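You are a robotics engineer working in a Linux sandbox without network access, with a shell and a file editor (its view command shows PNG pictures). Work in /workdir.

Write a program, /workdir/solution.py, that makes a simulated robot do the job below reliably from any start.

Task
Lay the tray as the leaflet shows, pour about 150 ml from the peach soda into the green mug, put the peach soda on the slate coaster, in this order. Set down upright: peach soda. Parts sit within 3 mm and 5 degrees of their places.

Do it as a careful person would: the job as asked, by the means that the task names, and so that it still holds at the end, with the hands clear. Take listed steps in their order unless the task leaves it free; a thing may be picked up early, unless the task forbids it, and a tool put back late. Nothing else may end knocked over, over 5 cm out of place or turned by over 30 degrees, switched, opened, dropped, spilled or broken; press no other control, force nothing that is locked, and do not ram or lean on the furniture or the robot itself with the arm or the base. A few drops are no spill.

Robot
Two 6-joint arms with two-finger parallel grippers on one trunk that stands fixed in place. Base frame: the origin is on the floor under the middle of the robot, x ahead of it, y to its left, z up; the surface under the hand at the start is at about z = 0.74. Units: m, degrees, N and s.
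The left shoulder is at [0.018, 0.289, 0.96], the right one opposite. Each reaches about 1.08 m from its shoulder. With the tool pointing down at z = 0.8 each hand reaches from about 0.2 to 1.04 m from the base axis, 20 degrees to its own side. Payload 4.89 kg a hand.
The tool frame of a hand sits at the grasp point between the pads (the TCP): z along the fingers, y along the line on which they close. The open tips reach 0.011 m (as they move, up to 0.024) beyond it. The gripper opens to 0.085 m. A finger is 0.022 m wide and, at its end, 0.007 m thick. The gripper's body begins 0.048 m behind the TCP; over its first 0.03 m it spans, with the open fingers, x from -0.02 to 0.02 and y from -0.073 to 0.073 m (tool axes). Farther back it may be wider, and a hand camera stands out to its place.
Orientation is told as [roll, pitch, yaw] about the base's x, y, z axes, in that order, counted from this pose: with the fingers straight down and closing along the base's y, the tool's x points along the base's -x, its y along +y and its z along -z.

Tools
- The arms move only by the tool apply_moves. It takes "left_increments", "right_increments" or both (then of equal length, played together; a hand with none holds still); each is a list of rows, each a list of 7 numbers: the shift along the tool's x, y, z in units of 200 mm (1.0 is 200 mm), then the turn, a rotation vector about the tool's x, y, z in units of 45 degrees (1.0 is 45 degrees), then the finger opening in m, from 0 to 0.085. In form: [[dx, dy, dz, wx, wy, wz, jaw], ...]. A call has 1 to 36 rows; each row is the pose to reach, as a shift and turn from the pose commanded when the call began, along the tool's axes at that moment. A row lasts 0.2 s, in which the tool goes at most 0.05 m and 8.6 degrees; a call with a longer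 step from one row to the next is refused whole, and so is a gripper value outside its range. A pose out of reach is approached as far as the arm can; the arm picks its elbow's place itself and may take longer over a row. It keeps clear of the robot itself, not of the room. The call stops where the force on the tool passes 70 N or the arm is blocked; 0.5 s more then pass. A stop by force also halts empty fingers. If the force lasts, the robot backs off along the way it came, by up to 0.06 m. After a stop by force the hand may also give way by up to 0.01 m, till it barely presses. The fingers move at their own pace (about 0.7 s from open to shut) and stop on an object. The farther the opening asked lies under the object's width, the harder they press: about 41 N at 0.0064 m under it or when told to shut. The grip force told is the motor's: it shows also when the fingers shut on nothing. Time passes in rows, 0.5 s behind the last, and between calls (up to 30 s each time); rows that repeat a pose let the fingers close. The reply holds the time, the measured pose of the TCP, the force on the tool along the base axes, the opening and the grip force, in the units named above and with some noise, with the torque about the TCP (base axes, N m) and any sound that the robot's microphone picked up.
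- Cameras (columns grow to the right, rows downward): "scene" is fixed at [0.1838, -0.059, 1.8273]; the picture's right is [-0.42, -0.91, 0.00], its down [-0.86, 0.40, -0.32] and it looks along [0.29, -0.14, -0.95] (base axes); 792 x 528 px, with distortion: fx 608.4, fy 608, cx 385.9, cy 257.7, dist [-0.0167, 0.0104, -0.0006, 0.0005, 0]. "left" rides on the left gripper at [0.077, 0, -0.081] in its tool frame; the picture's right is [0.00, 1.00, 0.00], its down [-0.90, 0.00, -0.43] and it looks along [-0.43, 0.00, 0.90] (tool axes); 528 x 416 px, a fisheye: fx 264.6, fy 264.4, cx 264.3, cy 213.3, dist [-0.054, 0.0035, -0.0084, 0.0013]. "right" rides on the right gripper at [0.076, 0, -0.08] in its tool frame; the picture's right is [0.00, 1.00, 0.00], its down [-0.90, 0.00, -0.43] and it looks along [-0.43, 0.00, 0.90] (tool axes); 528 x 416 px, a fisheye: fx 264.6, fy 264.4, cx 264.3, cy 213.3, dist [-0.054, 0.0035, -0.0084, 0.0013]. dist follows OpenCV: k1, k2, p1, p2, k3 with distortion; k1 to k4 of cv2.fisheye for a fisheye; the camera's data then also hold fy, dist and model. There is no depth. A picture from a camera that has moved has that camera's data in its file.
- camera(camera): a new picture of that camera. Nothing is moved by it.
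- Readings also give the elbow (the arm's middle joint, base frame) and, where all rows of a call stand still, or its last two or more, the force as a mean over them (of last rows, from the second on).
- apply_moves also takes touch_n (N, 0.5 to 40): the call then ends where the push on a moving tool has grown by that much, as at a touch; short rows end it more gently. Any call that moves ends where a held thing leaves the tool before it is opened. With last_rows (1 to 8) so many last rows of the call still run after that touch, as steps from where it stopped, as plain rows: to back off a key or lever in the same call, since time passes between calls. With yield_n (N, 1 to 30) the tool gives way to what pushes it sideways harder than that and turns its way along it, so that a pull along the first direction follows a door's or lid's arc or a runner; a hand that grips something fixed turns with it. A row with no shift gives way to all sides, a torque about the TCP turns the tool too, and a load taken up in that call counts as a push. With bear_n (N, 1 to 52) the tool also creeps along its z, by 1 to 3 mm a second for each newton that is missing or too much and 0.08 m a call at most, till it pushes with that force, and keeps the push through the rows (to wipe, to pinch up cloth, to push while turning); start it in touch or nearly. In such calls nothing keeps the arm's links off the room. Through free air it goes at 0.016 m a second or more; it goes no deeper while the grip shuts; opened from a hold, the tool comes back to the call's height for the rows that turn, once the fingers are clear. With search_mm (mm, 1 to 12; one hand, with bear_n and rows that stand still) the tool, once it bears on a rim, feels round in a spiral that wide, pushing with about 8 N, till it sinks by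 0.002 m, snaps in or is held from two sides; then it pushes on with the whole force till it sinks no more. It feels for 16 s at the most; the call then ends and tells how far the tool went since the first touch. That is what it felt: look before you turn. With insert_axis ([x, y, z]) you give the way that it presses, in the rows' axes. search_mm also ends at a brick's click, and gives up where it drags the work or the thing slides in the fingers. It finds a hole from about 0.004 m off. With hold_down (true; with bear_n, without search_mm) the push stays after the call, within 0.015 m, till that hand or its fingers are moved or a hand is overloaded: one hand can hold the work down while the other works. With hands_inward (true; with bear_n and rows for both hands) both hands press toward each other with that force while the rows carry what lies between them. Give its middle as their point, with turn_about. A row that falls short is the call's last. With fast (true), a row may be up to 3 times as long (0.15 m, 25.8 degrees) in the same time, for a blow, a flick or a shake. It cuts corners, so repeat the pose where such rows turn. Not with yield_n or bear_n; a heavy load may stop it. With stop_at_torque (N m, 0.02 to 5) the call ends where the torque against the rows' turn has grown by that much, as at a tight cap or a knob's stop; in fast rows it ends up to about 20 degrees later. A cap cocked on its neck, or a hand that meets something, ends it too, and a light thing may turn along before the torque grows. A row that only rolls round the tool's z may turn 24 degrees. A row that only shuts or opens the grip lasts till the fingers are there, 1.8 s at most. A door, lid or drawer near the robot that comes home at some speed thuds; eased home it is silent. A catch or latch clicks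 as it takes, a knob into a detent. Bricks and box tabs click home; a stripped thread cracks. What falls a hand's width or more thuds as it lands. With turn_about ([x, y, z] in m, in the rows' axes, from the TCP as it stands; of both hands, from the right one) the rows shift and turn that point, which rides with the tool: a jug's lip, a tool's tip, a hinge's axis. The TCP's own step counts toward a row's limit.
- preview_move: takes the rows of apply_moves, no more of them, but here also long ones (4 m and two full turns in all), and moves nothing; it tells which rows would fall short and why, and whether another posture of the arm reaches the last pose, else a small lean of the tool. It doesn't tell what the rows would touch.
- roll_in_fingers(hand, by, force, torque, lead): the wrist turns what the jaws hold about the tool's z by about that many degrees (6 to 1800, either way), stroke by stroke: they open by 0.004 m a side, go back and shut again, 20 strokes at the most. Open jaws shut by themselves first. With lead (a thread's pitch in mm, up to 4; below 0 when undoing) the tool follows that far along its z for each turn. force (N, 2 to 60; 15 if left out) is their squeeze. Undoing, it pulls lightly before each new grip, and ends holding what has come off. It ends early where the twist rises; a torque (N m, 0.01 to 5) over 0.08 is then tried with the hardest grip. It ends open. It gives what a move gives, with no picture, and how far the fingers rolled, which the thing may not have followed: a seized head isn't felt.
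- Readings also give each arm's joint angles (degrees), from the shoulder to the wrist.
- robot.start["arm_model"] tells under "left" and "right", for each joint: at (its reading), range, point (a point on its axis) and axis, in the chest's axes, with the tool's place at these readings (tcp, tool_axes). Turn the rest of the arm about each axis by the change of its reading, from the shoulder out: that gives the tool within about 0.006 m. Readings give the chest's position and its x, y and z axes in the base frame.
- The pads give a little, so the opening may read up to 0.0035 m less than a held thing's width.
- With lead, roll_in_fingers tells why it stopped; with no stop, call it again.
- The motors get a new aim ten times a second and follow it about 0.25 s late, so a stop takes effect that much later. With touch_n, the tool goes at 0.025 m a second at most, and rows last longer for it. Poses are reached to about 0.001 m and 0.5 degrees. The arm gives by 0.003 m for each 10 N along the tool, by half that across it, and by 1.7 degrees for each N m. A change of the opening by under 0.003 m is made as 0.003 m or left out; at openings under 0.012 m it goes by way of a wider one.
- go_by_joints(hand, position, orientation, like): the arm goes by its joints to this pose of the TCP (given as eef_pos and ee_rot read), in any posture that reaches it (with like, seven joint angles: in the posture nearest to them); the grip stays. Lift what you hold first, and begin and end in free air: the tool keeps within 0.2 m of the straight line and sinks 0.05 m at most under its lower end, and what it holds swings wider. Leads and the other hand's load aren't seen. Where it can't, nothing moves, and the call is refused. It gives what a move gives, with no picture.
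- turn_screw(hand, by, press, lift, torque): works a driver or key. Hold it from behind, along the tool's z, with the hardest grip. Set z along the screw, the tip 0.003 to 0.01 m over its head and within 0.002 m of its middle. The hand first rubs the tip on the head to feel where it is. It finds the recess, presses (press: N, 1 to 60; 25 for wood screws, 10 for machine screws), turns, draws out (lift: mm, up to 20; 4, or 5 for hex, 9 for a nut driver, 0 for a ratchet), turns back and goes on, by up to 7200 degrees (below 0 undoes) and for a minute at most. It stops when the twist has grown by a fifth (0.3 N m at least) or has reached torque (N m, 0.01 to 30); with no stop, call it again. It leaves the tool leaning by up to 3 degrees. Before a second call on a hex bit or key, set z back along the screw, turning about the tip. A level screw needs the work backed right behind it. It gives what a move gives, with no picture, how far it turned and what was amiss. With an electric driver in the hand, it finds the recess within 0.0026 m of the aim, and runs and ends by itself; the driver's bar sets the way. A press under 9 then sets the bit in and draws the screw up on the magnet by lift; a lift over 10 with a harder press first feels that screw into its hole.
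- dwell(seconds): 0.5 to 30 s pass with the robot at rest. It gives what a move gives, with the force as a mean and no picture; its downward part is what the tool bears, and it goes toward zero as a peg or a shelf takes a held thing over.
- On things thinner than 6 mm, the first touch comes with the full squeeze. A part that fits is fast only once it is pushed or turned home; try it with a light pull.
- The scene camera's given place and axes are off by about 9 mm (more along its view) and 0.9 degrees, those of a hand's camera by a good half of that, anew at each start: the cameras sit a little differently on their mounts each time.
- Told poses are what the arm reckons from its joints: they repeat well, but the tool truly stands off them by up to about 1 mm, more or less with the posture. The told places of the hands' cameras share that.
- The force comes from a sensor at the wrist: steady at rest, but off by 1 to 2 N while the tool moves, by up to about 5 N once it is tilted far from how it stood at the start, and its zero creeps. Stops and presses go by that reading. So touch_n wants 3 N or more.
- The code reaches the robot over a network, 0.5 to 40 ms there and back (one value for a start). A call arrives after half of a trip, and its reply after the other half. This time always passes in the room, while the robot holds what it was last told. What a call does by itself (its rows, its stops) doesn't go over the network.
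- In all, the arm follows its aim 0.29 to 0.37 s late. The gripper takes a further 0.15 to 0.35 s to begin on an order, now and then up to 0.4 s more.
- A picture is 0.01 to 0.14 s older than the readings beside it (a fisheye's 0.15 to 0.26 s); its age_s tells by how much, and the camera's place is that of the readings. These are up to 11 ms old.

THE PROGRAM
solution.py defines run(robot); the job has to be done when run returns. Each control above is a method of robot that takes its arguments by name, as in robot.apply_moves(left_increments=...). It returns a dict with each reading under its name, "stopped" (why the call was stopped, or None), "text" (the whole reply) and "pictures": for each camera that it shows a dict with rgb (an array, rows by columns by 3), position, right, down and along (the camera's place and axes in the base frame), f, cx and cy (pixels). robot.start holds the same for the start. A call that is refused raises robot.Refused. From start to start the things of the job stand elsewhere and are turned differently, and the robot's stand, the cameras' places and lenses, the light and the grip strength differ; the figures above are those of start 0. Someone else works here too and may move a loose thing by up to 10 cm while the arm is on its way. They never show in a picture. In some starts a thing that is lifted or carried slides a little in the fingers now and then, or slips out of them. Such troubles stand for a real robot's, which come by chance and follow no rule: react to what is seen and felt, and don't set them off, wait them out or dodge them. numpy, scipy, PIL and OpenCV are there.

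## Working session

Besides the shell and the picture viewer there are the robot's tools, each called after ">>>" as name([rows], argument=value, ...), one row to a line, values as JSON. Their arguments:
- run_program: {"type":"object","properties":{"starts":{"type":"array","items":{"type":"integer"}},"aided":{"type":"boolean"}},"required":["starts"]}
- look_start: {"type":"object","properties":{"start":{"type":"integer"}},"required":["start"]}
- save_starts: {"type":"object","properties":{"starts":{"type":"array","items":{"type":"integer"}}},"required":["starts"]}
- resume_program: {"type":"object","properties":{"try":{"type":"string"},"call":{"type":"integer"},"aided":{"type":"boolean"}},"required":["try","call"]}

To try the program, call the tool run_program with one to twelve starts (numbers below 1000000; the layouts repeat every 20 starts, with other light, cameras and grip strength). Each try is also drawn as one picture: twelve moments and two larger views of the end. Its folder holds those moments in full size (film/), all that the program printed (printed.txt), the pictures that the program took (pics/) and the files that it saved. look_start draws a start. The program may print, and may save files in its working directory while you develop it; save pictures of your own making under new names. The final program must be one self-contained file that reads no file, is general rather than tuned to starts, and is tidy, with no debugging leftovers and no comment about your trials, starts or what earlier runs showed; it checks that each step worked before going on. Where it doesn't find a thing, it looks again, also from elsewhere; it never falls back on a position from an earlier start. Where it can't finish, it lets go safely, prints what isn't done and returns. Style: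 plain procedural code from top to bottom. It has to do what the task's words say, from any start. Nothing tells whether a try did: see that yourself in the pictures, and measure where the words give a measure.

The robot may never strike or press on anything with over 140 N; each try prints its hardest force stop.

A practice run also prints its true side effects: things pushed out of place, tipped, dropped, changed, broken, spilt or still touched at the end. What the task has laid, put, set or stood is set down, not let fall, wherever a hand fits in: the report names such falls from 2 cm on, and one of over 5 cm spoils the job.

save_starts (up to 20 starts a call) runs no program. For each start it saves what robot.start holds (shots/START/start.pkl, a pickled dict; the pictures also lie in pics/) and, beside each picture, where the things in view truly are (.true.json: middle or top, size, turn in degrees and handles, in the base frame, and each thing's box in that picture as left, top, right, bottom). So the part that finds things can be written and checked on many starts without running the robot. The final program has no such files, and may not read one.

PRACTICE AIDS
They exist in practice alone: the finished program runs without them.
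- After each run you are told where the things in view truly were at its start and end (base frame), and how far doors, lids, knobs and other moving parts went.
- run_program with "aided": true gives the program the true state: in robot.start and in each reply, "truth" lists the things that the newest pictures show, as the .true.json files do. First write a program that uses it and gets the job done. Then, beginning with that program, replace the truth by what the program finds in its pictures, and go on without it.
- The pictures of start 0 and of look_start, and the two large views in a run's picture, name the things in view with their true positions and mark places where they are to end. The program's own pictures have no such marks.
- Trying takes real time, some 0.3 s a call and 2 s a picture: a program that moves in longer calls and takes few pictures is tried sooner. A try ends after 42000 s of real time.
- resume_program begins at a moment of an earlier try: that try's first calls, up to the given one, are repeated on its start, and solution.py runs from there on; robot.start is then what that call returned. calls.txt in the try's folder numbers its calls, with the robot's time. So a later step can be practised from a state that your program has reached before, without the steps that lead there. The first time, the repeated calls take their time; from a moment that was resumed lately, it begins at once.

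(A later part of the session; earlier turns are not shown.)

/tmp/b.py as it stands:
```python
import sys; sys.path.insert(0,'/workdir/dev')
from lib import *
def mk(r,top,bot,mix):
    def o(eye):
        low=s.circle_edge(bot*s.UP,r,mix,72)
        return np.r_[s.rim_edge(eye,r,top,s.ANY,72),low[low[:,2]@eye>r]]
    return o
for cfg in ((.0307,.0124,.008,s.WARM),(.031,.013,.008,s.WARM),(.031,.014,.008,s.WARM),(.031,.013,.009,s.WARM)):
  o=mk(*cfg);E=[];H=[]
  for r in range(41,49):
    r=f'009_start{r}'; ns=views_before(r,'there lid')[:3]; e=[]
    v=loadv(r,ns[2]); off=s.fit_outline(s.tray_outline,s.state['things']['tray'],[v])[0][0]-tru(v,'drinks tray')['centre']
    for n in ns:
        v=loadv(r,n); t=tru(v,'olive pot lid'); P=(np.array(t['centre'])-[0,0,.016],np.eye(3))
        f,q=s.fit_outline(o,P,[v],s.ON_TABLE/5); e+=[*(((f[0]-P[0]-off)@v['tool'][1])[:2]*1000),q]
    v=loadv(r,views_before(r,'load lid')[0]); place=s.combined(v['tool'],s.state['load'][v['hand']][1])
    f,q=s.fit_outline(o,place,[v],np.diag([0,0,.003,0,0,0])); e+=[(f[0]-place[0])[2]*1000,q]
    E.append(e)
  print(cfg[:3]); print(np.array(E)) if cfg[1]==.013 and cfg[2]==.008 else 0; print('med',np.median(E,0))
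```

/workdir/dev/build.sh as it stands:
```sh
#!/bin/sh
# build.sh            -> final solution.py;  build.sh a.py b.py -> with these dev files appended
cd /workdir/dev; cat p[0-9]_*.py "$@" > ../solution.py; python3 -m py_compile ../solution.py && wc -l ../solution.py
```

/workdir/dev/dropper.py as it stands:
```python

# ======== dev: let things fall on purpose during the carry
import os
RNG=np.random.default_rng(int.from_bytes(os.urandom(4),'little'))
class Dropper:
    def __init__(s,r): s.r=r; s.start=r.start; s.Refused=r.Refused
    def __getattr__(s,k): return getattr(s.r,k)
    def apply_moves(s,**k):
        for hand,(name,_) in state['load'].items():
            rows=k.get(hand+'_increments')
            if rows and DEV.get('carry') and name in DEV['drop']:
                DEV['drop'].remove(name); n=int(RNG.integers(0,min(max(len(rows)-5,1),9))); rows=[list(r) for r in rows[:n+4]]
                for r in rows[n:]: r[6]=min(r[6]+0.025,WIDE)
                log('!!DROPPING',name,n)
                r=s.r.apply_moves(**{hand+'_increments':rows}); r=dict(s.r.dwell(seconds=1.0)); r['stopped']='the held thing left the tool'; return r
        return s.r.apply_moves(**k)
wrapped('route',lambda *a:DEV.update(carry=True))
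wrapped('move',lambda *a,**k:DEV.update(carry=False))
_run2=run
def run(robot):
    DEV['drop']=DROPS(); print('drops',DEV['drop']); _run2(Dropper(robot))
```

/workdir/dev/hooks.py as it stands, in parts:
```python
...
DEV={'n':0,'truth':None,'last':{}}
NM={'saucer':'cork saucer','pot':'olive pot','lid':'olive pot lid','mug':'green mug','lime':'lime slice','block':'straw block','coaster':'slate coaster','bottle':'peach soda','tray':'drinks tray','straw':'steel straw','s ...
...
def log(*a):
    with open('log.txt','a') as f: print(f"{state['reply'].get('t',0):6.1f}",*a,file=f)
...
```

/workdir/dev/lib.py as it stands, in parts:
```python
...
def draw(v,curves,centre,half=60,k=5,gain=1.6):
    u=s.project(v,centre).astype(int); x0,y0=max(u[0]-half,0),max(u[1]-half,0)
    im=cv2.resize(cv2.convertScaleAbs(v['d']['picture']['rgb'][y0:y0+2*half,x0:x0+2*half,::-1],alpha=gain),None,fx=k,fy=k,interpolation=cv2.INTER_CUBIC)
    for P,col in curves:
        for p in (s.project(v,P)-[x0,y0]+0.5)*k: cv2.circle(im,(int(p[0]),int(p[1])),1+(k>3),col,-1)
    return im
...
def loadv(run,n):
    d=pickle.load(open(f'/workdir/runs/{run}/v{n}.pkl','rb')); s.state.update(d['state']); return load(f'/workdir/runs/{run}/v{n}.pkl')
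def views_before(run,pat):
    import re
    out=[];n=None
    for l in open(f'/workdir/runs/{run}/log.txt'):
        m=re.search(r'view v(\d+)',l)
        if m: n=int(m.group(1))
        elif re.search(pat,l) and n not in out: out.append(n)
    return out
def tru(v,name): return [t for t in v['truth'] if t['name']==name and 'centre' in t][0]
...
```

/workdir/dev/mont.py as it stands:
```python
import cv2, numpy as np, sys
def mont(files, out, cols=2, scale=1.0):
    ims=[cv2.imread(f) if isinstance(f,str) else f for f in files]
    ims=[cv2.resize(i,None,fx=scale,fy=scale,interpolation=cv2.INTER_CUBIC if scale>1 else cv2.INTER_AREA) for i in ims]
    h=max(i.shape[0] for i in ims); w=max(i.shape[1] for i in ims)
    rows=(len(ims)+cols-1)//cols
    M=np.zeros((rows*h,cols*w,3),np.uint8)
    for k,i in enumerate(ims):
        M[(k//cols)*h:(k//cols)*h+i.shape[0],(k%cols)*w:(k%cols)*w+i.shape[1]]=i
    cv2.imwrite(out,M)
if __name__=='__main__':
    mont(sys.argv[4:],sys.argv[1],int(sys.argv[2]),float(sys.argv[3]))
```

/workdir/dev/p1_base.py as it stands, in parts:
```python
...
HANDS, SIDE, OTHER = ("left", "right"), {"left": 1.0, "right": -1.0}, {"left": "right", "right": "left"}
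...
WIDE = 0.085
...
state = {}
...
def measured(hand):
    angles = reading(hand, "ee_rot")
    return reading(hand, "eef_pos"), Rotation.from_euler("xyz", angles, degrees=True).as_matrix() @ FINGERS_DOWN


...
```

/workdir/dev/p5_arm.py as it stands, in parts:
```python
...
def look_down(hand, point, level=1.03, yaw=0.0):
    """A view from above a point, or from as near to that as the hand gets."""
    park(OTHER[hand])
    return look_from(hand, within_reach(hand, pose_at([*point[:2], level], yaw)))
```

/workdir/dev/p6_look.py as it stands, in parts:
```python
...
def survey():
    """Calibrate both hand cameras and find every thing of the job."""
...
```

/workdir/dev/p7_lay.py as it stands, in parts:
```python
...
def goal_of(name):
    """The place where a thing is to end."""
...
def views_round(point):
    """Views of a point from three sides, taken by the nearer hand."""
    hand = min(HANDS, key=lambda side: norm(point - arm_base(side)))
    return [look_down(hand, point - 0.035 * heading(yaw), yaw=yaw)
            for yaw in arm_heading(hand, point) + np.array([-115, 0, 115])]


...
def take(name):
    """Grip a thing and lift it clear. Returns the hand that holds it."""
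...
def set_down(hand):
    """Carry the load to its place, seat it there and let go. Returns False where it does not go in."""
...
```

```bash
cd /workdir; grep -h '!!' runs/028_*/log.txt | grep -v "SITS NOT stirrer" | cut -c1-120 | sort -k2 | head -40; cd dev; cat > x15.py <<'EOF'

def DROPS(): return []
def run(robot):
    robot=Dropper(robot); state.clear()
    state.update(robot=robot, reply=robot.start, things={}, load={}, width={}, taken={}, laid=set(),
                 jaw=dict.fromkeys(HANDS, WIDE), mount={hand: np.zeros(6) for hand in HANDS})
    DEV['drop']=[]; survey(); T=state['things']; keep=dict(T)
    for n in ('lime','mug'):
        T['left saucer']=goal_of('left saucer'); T['mug']=goal_of('mug'); g=goal_of(n); T.update({k:keep[k] for k in ('mug','left saucer')})
        _g=goal_of; globals()['goal_of']=lambda m:g if m==n else _g(m)
        try:
            h=take(n); DEV['drop']=[n]; set_down(h)
        except RuntimeError as e: log('!!FAILED',n,e)
        globals()['goal_of']=_g
        h=next(iter(state['load'])); state['load'].clear(); T.pop(n); look_down(h,measured(h)[0])
        L=[t for t in DEV['truth'] if t['name']==NM[n] and 'centre' in t]
        if L: views_round(np.array(L[0]['centre'])); log('!!lies',L[0]); print(n,L[0]['centre'],L[0]['tilt'])
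EOF
sed -i 's/n=int(RNG.integers(0,max(len(rows)-5,1)))/n=int(RNG.integers(0,min(max(len(rows)-5,1),9)))/' dropper.py; ./build.sh hooks.py dropper.py x15.py
```

```text
 102.1 !!MOVED green mug [625. 389. 784.] [0.634, 0.462, 0.784] 0
 201.6 !!MOVED olive pot lid [ 511. -412.  756.] [0.493, -0.509, 0.756] 0
 199.8 !!MOVED olive pot lid [702. -66. 756.] [0.794, -0.094, 0.756] 0
 199.8 !!NOT there lid q 0.06 [702.5 -66.3 756. ] tilt 0.0 yaw -11.3 | err [-91.5  27.7   0. ] ttilt 0
 212.4 !!NOT there lid q 0.06 [772.6 -88.2 756. ] tilt 0.0 yaw 8.6 | err [-21.4   5.8   0. ] ttilt 0
 201.6 !!NOT there lid q 0.10 [ 510.9 -410.6  756. ] tilt 0.0 yaw -16.3 | err [17.9 98.4  0. ] ttilt 0
 203.7 !!NOT there lid q 0.12 [ 497.5 -487.3  756. ] tilt 0.0 yaw -8.8 | err [ 4.5 21.7  0. ] ttilt 0
 102.1 !!NOT there mug q 0.05 [625.3 390.4 784. ] tilt 0.0 yaw 75.8 | err [ -8.7 -71.6   0. ] ttilt 0 tyaw 76.0
  73.0 !!NOT there right saucer q 0.17 [ 625.9 -181.3  748. ] tilt 0.0 yaw 0.0 | err [54.9 21.7  0. ] ttilt 0
 431.1 !!SITS NOT lime 0.74 [-2.2 -0.   0.1] tilt 0.0
 458.4 !!SITS NOT lime 0.77 [-2.1 -0.9  0.4] tilt 0.0
 128.2 !!SITS NOT mug 0.82 [0.1 2.4 0.3] tilt 0.0
 333.1 !!SITS NOT pick 0.74 [ 0.1 -0.1  0. ] tilt 2.6
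 321.2 !!SITS NOT pick 0.85 [-0.1 -0.1  0. ] tilt 2.9
 270.9 !!SITS NOT straw 1.19 [ 0. -0.  0.] tilt 2.5
 245.5 !!SITS NOT straw 1.43 [ 0. -0.  0.] tilt 3.0
 259.3 !!SITS NOT straw 1.61 [ 0.1 -0.   0. ] tilt 3.4
 242.1 !!SITS NOT straw 1.74 [ 0.1 -0.   0. ] tilt 3.7
 370.2 !!SLID bottle [ 6.  -0.2  0.5] ttilt 4
 393.9 !!SLID bottle [2.6 0.6 1. ] ttilt 2
 410.4 !!SLID bottle [3.2 0.6 0.5] ttilt 3
 439.1 !!SLID bottle [5.9 0.  0.7] ttilt 6
 277.8 !!SLID stirrer [ 0.3 -0.3  2. ] ttilt 1
 270.8 !!SLID stirrer [ 0.9 -0.   2.2] ttilt 1
1935 ../solution.py
```

>>> run_program(starts=[140,141,142,143,144,145,146,147], aided=true)

```text
start 140: the program ran to its end; ended at 117 s after 55 calls; force stops 0; side effects: none; picture: runs/029_start140/film.png
truly, at the start (base frame, m): cork saucer middle [0.383, -0.147, 0.748], turned 12.0 degrees; cork saucer middle [0.43, -0.349, 0.748], turned -68.0 degrees; green mug middle [0.414, 0.201, 0.784], turned 110.0 degrees; lime slice middle [0.415, 0.323, 0.78], turned 10.0 degrees; olive pot middle [0.54, -0.302, 0.765], turned 19.0 degrees; olive pot lid middle [0.404, -0.49, 0.756], turned 7.0 degrees; steel straw middle [0.547, 0.196, 0.826], turned -102.0 degrees; stirrer middle [0.567, 0.294, 0.816], turned -102.0 degrees; olive pick middle [0.557, 0.245, 0.792], turned -102.0 degrees; peach soda middle [0.587, -0.585, 0.847], turned -112.0 degrees; slate coaster top [0.573, -0.442, 0.748], turned 87.0 degrees; slate coaster middle [0.573, -0.442, 0.744], turned 87.0 degrees
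truly, at the end (base frame, m): cork saucer middle [0.383, -0.147, 0.748], turned 12.0 degrees; cork saucer middle [0.43, -0.349, 0.748], turned -68.0 degrees; green mug middle [0.56, 0.015, 0.8], turned 47.0 degrees; lime slice middle [0.644, 0.132, 0.764], turned 2.0 degrees; olive pot middle [0.54, -0.302, 0.765], turned 19.0 degrees; olive pot lid middle [0.404, -0.49, 0.756], turned 7.0 degrees; steel straw middle [0.547, 0.196, 0.826], turned -102.0 degrees; stirrer middle [0.567, 0.294, 0.816], turned -102.0 degrees; olive pick middle [0.557, 0.245, 0.792], turned -102.0 degrees; peach soda middle [0.587, -0.585, 0.847], turned -112.0 degrees; slate coaster top [0.573, -0.442, 0.748], turned 87.0 degrees; drinks tray middle [0.54, -0.05, 0.76], turned -90.0 degrees; straw block middle [0.557, 0.245, 0.758], turned -102.0 degrees; leaflet middle [0.884, -0.11, 0.873], turned -82.0 degrees; bottle cap middle [0.478, -0.564, 0.748], turned 154.0 degrees
lime [0.644, 0.132, 0.764] 31
mug [0.56, 0.015, 0.8] 75

start 141: the program ran to its end; ended at 116 s after 55 calls; force stops 0; side effects: none; picture: runs/029_start141/film.png
truly, at the start (base frame, m): cork saucer middle [0.432, 0.07, 0.748], turned -115.0 degrees; cork saucer middle [0.701, -0.287, 0.748], turned -147.0 degrees; green mug middle [0.544, 0.219, 0.784], turned 95.0 degrees; lime slice middle [0.612, 0.369, 0.78], turned -2.0 degrees; olive pot middle [0.464, -0.138, 0.765], turned 138.0 degrees; olive pot lid middle [0.565, -0.297, 0.756], turned -97.0 degrees; steel straw middle [0.667, 0.171, 0.826], turned -110.0 degrees; stirrer middle [0.7, 0.265, 0.816], turned -110.0 degrees; olive pick middle [0.683, 0.218, 0.792], turned -110.0 degrees; peach soda middle [0.536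, -0.417, 0.847], turned -114.0 degrees; slate coaster top [0.71, -0.457, 0.748], turned -108.0 degrees; straw block middle [0.683, 0.218, 0.758], turned -110.0 degrees; garnish dish middle [0.647, 0.368, 0.76], turned -92.0 degrees
truly, at the end (base frame, m): cork saucer middle [0.432, 0.07, 0.748], turned -115.0 degrees; cork saucer middle [0.701, -0.287, 0.748], turned -147.0 degrees; green mug middle [0.661, 0.018, 0.795], turned 20.0 degrees; lime slice middle [0.646, 0.016, 0.768], turned -147.0 degrees; olive pot middle [0.464, -0.138, 0.765], turned 138.0 degrees; olive pot lid middle [0.565, -0.297, 0.756], turned -97.0 degrees; steel straw middle [0.667, 0.171, 0.826], turned -110.0 degrees; stirrer middle [0.7, 0.265, 0.816], turned -110.0 degrees; olive pick middle [0.683, 0.218, 0.792], turned -110.0 degrees; peach soda middle [0.536, -0.417, 0.847], turned -114.0 degrees; slate coaster top [0.71, -0.457, 0.748], turned -108.0 degrees; drinks tray middle [0.64, -0.05, 0.76], turned -90.0 degrees; leaflet middle [0.888, -0.093, 0.873], turned -89.0 degrees; straw block middle [0.683, 0.218, 0.758], turned -110.0 degrees; bottle cap middle [0.485, -0.534, 0.748], turned -159.0 degrees
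lime [0.541, 0.2, 0.751] 90
mug [0.661, 0.018, 0.795] 79

start 142: the program ran to its end; ended at 116 s after 55 calls; force stops 0; side effects: none; picture: runs/029_start142/film.png
truly, at the start (base frame, m): cork saucer middle [0.46, 0.135, 0.748], turned -133.0 degrees; cork saucer middle [0.611, -0.23, 0.748], turned -87.0 degrees; green mug middle [0.658, 0.373, 0.784], turned 87.0 degrees; lime slice middle [0.478, 0.399, 0.78], turned 19.0 degrees; olive pot middle [0.481, -0.151, 0.765], turned 143.0 degrees; olive pot lid middle [0.822, -0.21, 0.756], turned 114.0 degrees; steel straw middle [0.776, 0.261, 0.826], turned -89.0 degrees; stirrer middle [0.774, 0.361, 0.816], turned -89.0 degrees; olive pick middle [0.775, 0.311, 0.792], turned -89.0 degrees; peach soda middle [0.643, -0.406, 0.847], turned -75.0 degrees; slate coaster top [0.759, -0.333, 0.748], turned -89.0 degrees; garnish dish middle [0.511, 0.411, 0.76], turned -71.0 degrees; straw block middle [0.775, 0.311, 0.758], turned -89.0 degrees; drinks tray middle [0.64, 0.05, 0.76], turned -90.0 degrees
truly, at the end (base frame, m): cork saucer middle [0.46, 0.135, 0.748], turned -133.0 degrees; cork saucer middle [0.611, -0.23, 0.748], turned -87.0 degrees; green mug middle [0.654, 0.097, 0.804], turned 39.0 degrees; lime slice middle [0.526, 0.302, 0.743], turned 14.0 degrees; olive pot middle [0.481, -0.151, 0.765], turned 143.0 degrees; olive pot lid middle [0.822, -0.21, 0.756], turned 114.0 degrees; steel straw middle [0.776, 0.261, 0.826], turned -89.0 degrees; stirrer middle [0.774, 0.361, 0.816], turned -89.0 degrees; olive pick middle [0.775, 0.311, 0.792], turned -89.0 degrees; peach soda middle [0.643, -0.406, 0.847], turned -75.0 degrees; slate coaster top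 [0.759, -0.333, 0.748], turned -89.0 degrees; drinks tray middle [0.64, 0.05, 0.76], turned -90.0 degrees; leaflet middle [0.928, 0.068, 0.873], turned -86.0 degrees; straw block middle [0.775, 0.311, 0.758], turned -89.0 degrees
lime [0.526, 0.302, 0.743] 90
mug [0.654, 0.097, 0.804] 74

start 143: the program ran to its end; ended at 121 s after 57 calls; force stops 0; side effects: none; picture: runs/029_start143/film.png
truly, at the start (base frame, m): cork saucer middle [0.661, 0.379, 0.748], turned 157.0 degrees; cork saucer middle [0.558, -0.194, 0.748], turned 91.0 degrees; green mug middle [0.849, 0.557, 0.784], turned 51.0 degrees; lime slice middle [0.495, 0.41, 0.78], turned -14.0 degrees; olive pot middle [0.657, -0.127, 0.765], turned 159.0 degrees; olive pot lid middle [0.823, -0.182, 0.756], turned -144.0 degrees; steel straw middle [0.793, 0.339, 0.826], turned -105.0 degrees; stirrer middle [0.819, 0.435, 0.816], turned -105.0 degrees; olive pick middle [0.806, 0.387, 0.792], turned -105.0 degrees; peach soda middle [0.561, -0.349, 0.847], turned -162.0 degrees; slate coaster top [0.679, -0.312, 0.748], turned 6.0 degrees; garnish dish middle [0.53, 0.402, 0.76], turned -104.0 degrees; slate coaster middle [0.679, -0.312, 0.744], turned 6.0 degrees
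truly, at the end (base frame, m): cork saucer middle [0.661, 0.379, 0.748], turned 157.0 degrees; cork saucer middle [0.558, -0.194, 0.748], turned 91.0 degrees; green mug middle [0.912, 0.568, 0.768], turned 111.0 degrees; lime slice middle [0.632, 0.293, 0.743], turned -5.0 degrees; olive pot middle [0.657, -0.127, 0.765], turned 159.0 degrees; olive pot lid middle [0.823, -0.182, 0.756], turned -144.0 degrees; steel straw middle [0.795, 0.326, 0.826], turned -110.0 degrees; stirrer middle [0.811, 0.426, 0.817], turned -113.0 degrees; olive pick middle [0.804, 0.375, 0.793], turned -104.0 degrees; peach soda middle [0.561, -0.349, 0.847], turned -162.0 degrees; slate coaster top [0.679, -0.312, 0.748], turned 6.0 degrees; straw block middle [0.803, 0.374, 0.758], turned -102.0 degrees; short slat middle [0.495, -0.94, 0.765], turned -90.0 degrees
lime [0.632, 0.293, 0.743] 90
mug [0.912, 0.568, 0.768] 89

start 144: the program ran to its end; ended at 112 s after 54 calls; force stops 0; side effects: none; picture: runs/029_start144/film.png
truly, at the start (base frame, m): cork saucer middle [0.651, 0.281, 0.748], turned 110.0 degrees; cork saucer middle [0.528, -0.314, 0.748], turned 31.0 degrees; green mug middle [0.935, 0.35, 0.784], turned -82.0 degrees; lime slice middle [0.554, 0.397, 0.78], turned 19.0 degrees; olive pot middle [0.543, -0.126, 0.765], turned 15.0 degrees; olive pot lid middle [0.684, -0.283, 0.756], turned -4.0 degrees; steel straw middle [0.826, 0.214, 0.826], turned -70.0 degrees; stirrer middle [0.792, 0.308, 0.816], turned -70.0 degrees; olive pick middle [0.809, 0.261, 0.792], turned -70.0 degrees; peach soda middle [0.738, -0.404, 0.847], turned 81.0 degrees; slate coaster top [0.83, -0.287, 0.748], turned -93.0 degrees
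truly, at the end (base frame, m): cork saucer middle [0.651, 0.281, 0.748], turned 110.0 degrees; cork saucer middle [0.528, -0.314, 0.748], turned 31.0 degrees; green mug middle [1.042, 0.432, 0.768], turned -28.0 degrees; lime slice middle [0.588, 0.314, 0.743], turned 16.0 degrees; olive pot middle [0.543, -0.126, 0.765], turned 15.0 degrees; olive pot lid middle [0.684, -0.283, 0.756], turned -4.0 degrees; steel straw middle [0.826, 0.214, 0.826], turned -70.0 degrees; stirrer middle [0.792, 0.308, 0.816], turned -70.0 degrees; olive pick middle [0.809, 0.261, 0.792], turned -70.0 degrees; peach soda middle [0.738, -0.404, 0.847], turned 81.0 degrees; slate coaster top [0.83, -0.287, 0.748], turned -93.0 degrees; straw block middle [0.809, 0.261, 0.758], turned -70.0 degrees; garnish dish middle [0.588, 0.408, 0.76], turned -71.0 degrees
lime [0.588, 0.314, 0.743] 90
mug [1.042, 0.432, 0.768] 89

start 145: the program ran to its end; ended at 115 s after 58 calls; force stops 0; side effects: none; picture: runs/029_start145/film.png
truly, at the start (base frame, m): cork saucer middle [0.457, 0.241, 0.748], turned -81.0 degrees; cork saucer middle [0.467, -0.018, 0.748], turned 11.0 degrees; green mug middle [0.578, 0.371, 0.784], turned -101.0 degrees; lime slice middle [0.427, 0.485, 0.78], turned -2.0 degrees; olive pot middle [0.755, -0.272, 0.765], turned 15.0 degrees; olive pot lid middle [0.776, -0.112, 0.756], turned 0.0 degrees; steel straw middle [0.698, 0.351, 0.826], turned -101.0 degrees; stirrer middle [0.718, 0.449, 0.816], turned -101.0 degrees; olive pick middle [0.708, 0.4, 0.792], turned -101.0 degrees; peach soda middle [0.5, -0.282, 0.847], turned -150.0 degrees; slate coaster top [0.628, -0.239, 0.748], turned 7.0 degrees; straw block middle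 [0.708, 0.4, 0.758], turned -101.0 degrees; garnish dish middle [0.463, 0.483, 0.76], turned -92.0 degrees
truly, at the end (base frame, m): cork saucer middle [0.457, 0.241, 0.748], turned -81.0 degrees; cork saucer middle [0.467, -0.018, 0.748], turned 11.0 degrees; green mug middle [0.678, 0.28, 0.786], turned -90.0 degrees; lime slice middle [0.533, 0.341, 0.764], turned -2.0 degrees; olive pot middle [0.755, -0.272, 0.765], turned 15.0 degrees; olive pot lid middle [0.776, -0.112, 0.756], turned 0.0 degrees; steel straw middle [0.702, 0.354, 0.826], turned -100.0 degrees; stirrer middle [0.719, 0.453, 0.816], turned -100.0 degrees; olive pick middle [0.711, 0.404, 0.792], turned -99.0 degrees; peach soda middle [0.5, -0.282, 0.847], turned -150.0 degrees; slate coaster top [0.628, -0.239, 0.748], turned 7.0 degrees; straw block middle [0.711, 0.404, 0.758], turned -99.0 degrees; drinks tray middle [0.64, 0.1, 0.76], turned -90.0 degrees; leaflet middle [0.988, 0.042, 0.873], turned -96.0 degrees; short slat middle [0.445, -0.94, 0.765], turned -90.0 degrees; garnish dish middle [0.463, 0.483, 0.76], turned -92.0 degrees
lime [0.533, 0.341, 0.764] 0
mug [0.678, 0.28, 0.786] 89

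start 146: the program ran to its end; ended at 120 s after 55 calls; force stops 0; side effects: none; picture: runs/029_start146/film.png
truly, at the start (base frame, m): cork saucer middle [0.533, 0.384, 0.748], turned -84.0 degrees; cork saucer middle [0.506, -0.097, 0.748], turned -86.0 degrees; green mug middle [0.644, 0.397, 0.784], turned 79.0 degrees; lime slice middle [0.523, 0.56, 0.78], turned 10.0 degrees; olive pot middle [0.538, 0.101, 0.765], turned -59.0 degrees; olive pot lid middle [0.845, -0.1, 0.756], turned 136.0 degrees; steel straw middle [0.776, 0.425, 0.826], turned -71.0 degrees; stirrer middle [0.744, 0.52, 0.816], turned -71.0 degrees; olive pick middle [0.76, 0.472, 0.792], turned -71.0 degrees; peach soda middle [0.539, -0.298, 0.847], turned 42.0 degrees; slate coaster top [0.701, -0.203, 0.748], turned 20.0 degrees
truly, at the end (base frame, m): cork saucer middle [0.533, 0.384, 0.748], turned -84.0 degrees; cork saucer middle [0.506, -0.097, 0.748], turned -86.0 degrees; green mug middle [0.713, 0.209, 0.792], turned 20.0 degrees; lime slice middle [0.647, 0.296, 0.767], turned -3.0 degrees; olive pot middle [0.538, 0.101, 0.765], turned -59.0 degrees; olive pot lid middle [0.845, -0.1, 0.756], turned 136.0 degrees; steel straw middle [0.776, 0.425, 0.826], turned -71.0 degrees; stirrer middle [0.744, 0.52, 0.816], turned -71.0 degrees; olive pick middle [0.76, 0.472, 0.792], turned -71.0 degrees; peach soda middle [0.539, -0.298, 0.847], turned 42.0 degrees; slate coaster top [0.701, -0.203, 0.748], turned 20.0 degrees; drinks tray middle [0.69, 0.15, 0.76], turned -90.0 degrees; leaflet middle [0.996, 0.188, 0.873], turned -83.0 degrees; straw block middle [0.76, 0.472, 0.758], turned -71.0 degrees; short slat middle [0.495, -0.89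, 0.765], turned -90.0 degrees; short slat middle [0.555, -0.89, 0.765], turned -90.0 degrees
lime [0.646, 0.298, 0.767] 112
mug [0.713, 0.209, 0.792] 78

start 147: the program ran to its end; ended at 111 s after 54 calls; force stops 0; side effects: none; picture: runs/029_start147/film.png
truly, at the start (base frame, m): cork saucer middle [0.379, 0.067, 0.748], turned -130.0 degrees; cork saucer middle [0.376, -0.352, 0.748], turned 126.0 degrees; green mug middle [0.537, 0.301, 0.784], turned -119.0 degrees; lime slice middle [0.335, 0.265, 0.78], turned 2.0 degrees; olive pot middle [0.369, -0.125, 0.765], turned -107.0 degrees; olive pot lid middle [0.491, -0.319, 0.756], turned 74.0 degrees; steel straw middle [0.64, 0.19, 0.826], turned -90.0 degrees; stirrer middle [0.64, 0.29, 0.816], turned -90.0 degrees; olive pick middle [0.64, 0.24, 0.792], turned -90.0 degrees; peach soda middle [0.446, -0.522, 0.847], turned -134.0 degrees; slate coaster top [0.68, -0.432, 0.748], turned -95.0 degrees
truly, at the end (base frame, m): cork saucer middle [0.379, 0.067, 0.748], turned -130.0 degrees; cork saucer middle [0.376, -0.352, 0.748], turned 126.0 degrees; green mug middle [0.509, 0.415, 0.768], turned 154.0 degrees; lime slice middle [0.371, 0.274, 0.747], turned -64.0 degrees; olive pot middle [0.369, -0.125, 0.765], turned -107.0 degrees; olive pot lid middle [0.491, -0.319, 0.756], turned 74.0 degrees; steel straw middle [0.64, 0.19, 0.826], turned -90.0 degrees; stirrer middle [0.64, 0.29, 0.816], turned -90.0 degrees; olive pick middle [0.64, 0.24, 0.792], turned -90.0 degrees; peach soda middle [0.446, -0.522, 0.847], turned -134.0 degrees; slate coaster top [0.68, -0.432, 0.748], turned -95.0 degrees; straw block middle [0.64, 0.24, 0.758], turned -90.0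 degrees; garnish dish middle [0.37, 0.266, 0.76], turned -88.0 degrees; bottle cap middle [0.452, -0.62, 0.748], turned 166.0 degrees
lime [0.371, 0.274, 0.747] 90
mug [0.509, 0.415, 0.768] 89
```

```bash
cd /workdir/dev
cat > t28.py <<'EOF'
from lib import *
ims=[]
for r in range(140,148):
    run=f'029_start{r}'
    for n,nm in zip(views_before(run,'!!lies'),('lime slice','green mug')):
        if nm!=sys.argv[1]: continue
        for k in (n-2,n-1,n):
            v=loadv(run,k); t=tru(v,nm); h=int(sys.argv[2]); im=draw(v,[],np.array(t['centre']),half=h,k=130//h,gain=1.4); ims.append(cv2.resize(im,(260,260)))
        print(r,{a:b for a,b in t.items() if a not in('name','box')})
cv2.imwrite(sys.argv[3],np.vstack([np.hstack(ims[i:i+6]) for i in range(0,24,6)]))
EOF
python3 t28.py 'green mug' 65 /tmp/a1.png | cut -c1-260; python3 t28.py 'lime slice' 26 /tmp/a2.png | cut -c1-200
```

```text
140 {'centre': [0.56, 0.015, 0.8], 'size': [0.109, 0.074, 0.088], 'yaw': 47.0, 'tilt': 75, 'foot_top_z': [0.727, 0.874]}
141 {'centre': [0.661, 0.018, 0.795], 'size': [0.109, 0.074, 0.088], 'yaw': 20.0, 'tilt': 79, 'foot_top_z': [0.73, 0.86]}
142 {'centre': [0.654, 0.097, 0.804], 'size': [0.109, 0.074, 0.088], 'yaw': 39.0, 'tilt': 74, 'foot_top_z': [0.73, 0.878]}
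143 {'centre': [0.912, 0.568, 0.768], 'size': [0.109, 0.074, 0.088], 'yaw': 111.0, 'tilt': 89, 'foot_top_z': [0.708, 0.827]}
144 {'centre': [1.042, 0.432, 0.768], 'size': [0.109, 0.074, 0.088], 'yaw': -28.0, 'tilt': 89, 'foot_top_z': [0.708, 0.827]}
145 {'centre': [0.678, 0.28, 0.786], 'size': [0.109, 0.074, 0.088], 'yaw': -90.0, 'tilt': 89, 'foot_top_z': [0.723, 0.85]}
146 {'centre': [0.713, 0.209, 0.792], 'size': [0.109, 0.074, 0.088], 'yaw': 20.0, 'tilt': 78, 'foot_top_z': [0.733, 0.852]}
147 {'centre': [0.509, 0.415, 0.768], 'size': [0.109, 0.074, 0.088], 'yaw': 154.0, 'tilt': 89, 'foot_top_z': [0.708, 0.827]}
140 {'centre': [0.644, 0.132, 0.764], 'size': [0.048, 0.007, 0.048], 'yaw': 2.0, 'tilt': 31, 'foot_top_z': [0.731, 0.797]}
141 {'centre': [0.541, 0.2, 0.751], 'size': [0.048, 0.007, 0.048], 'yaw': -115.0, 'tilt': 90, 'foot_top_z': [0.748, 0.755]}
142 {'centre': [0.526, 0.302, 0.743], 'size': [0.048, 0.007, 0.048], 'yaw': 14.0, 'tilt': 90, 'foot_top_z': [0.74, 0.747]}
143 {'centre': [0.632, 0.293, 0.743], 'size': [0.048, 0.007, 0.048], 'yaw': -5.0, 'tilt': 90, 'foot_top_z': [0.74, 0.747]}
144 {'centre': [0.588, 0.314, 0.743], 'size': [0.048, 0.007, 0.048], 'yaw': 16.0, 'tilt': 90, 'foot_top_z': [0.74, 0.747]}
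145 {'centre': [0.533, 0.341, 0.764], 'size': [0.048, 0.007, 0.048], 'yaw': -2.0, 'tilt': 0, 'foot_top_z': [0.74, 0.788]}
146 {'centre': [0.646, 0.298, 0.767], 'size': [0.048, 0.007, 0.048], 'yaw': 0.0, 'tilt': 112, 'foot_top_z': [0.755, 0.779]}
147 {'centre': [0.371, 0.274, 0.747], 'size': [0.048, 0.007, 0.048], 'yaw': -64.0, 'tilt': 90, 'foot_top_z': [0.744, 0.751]}
```

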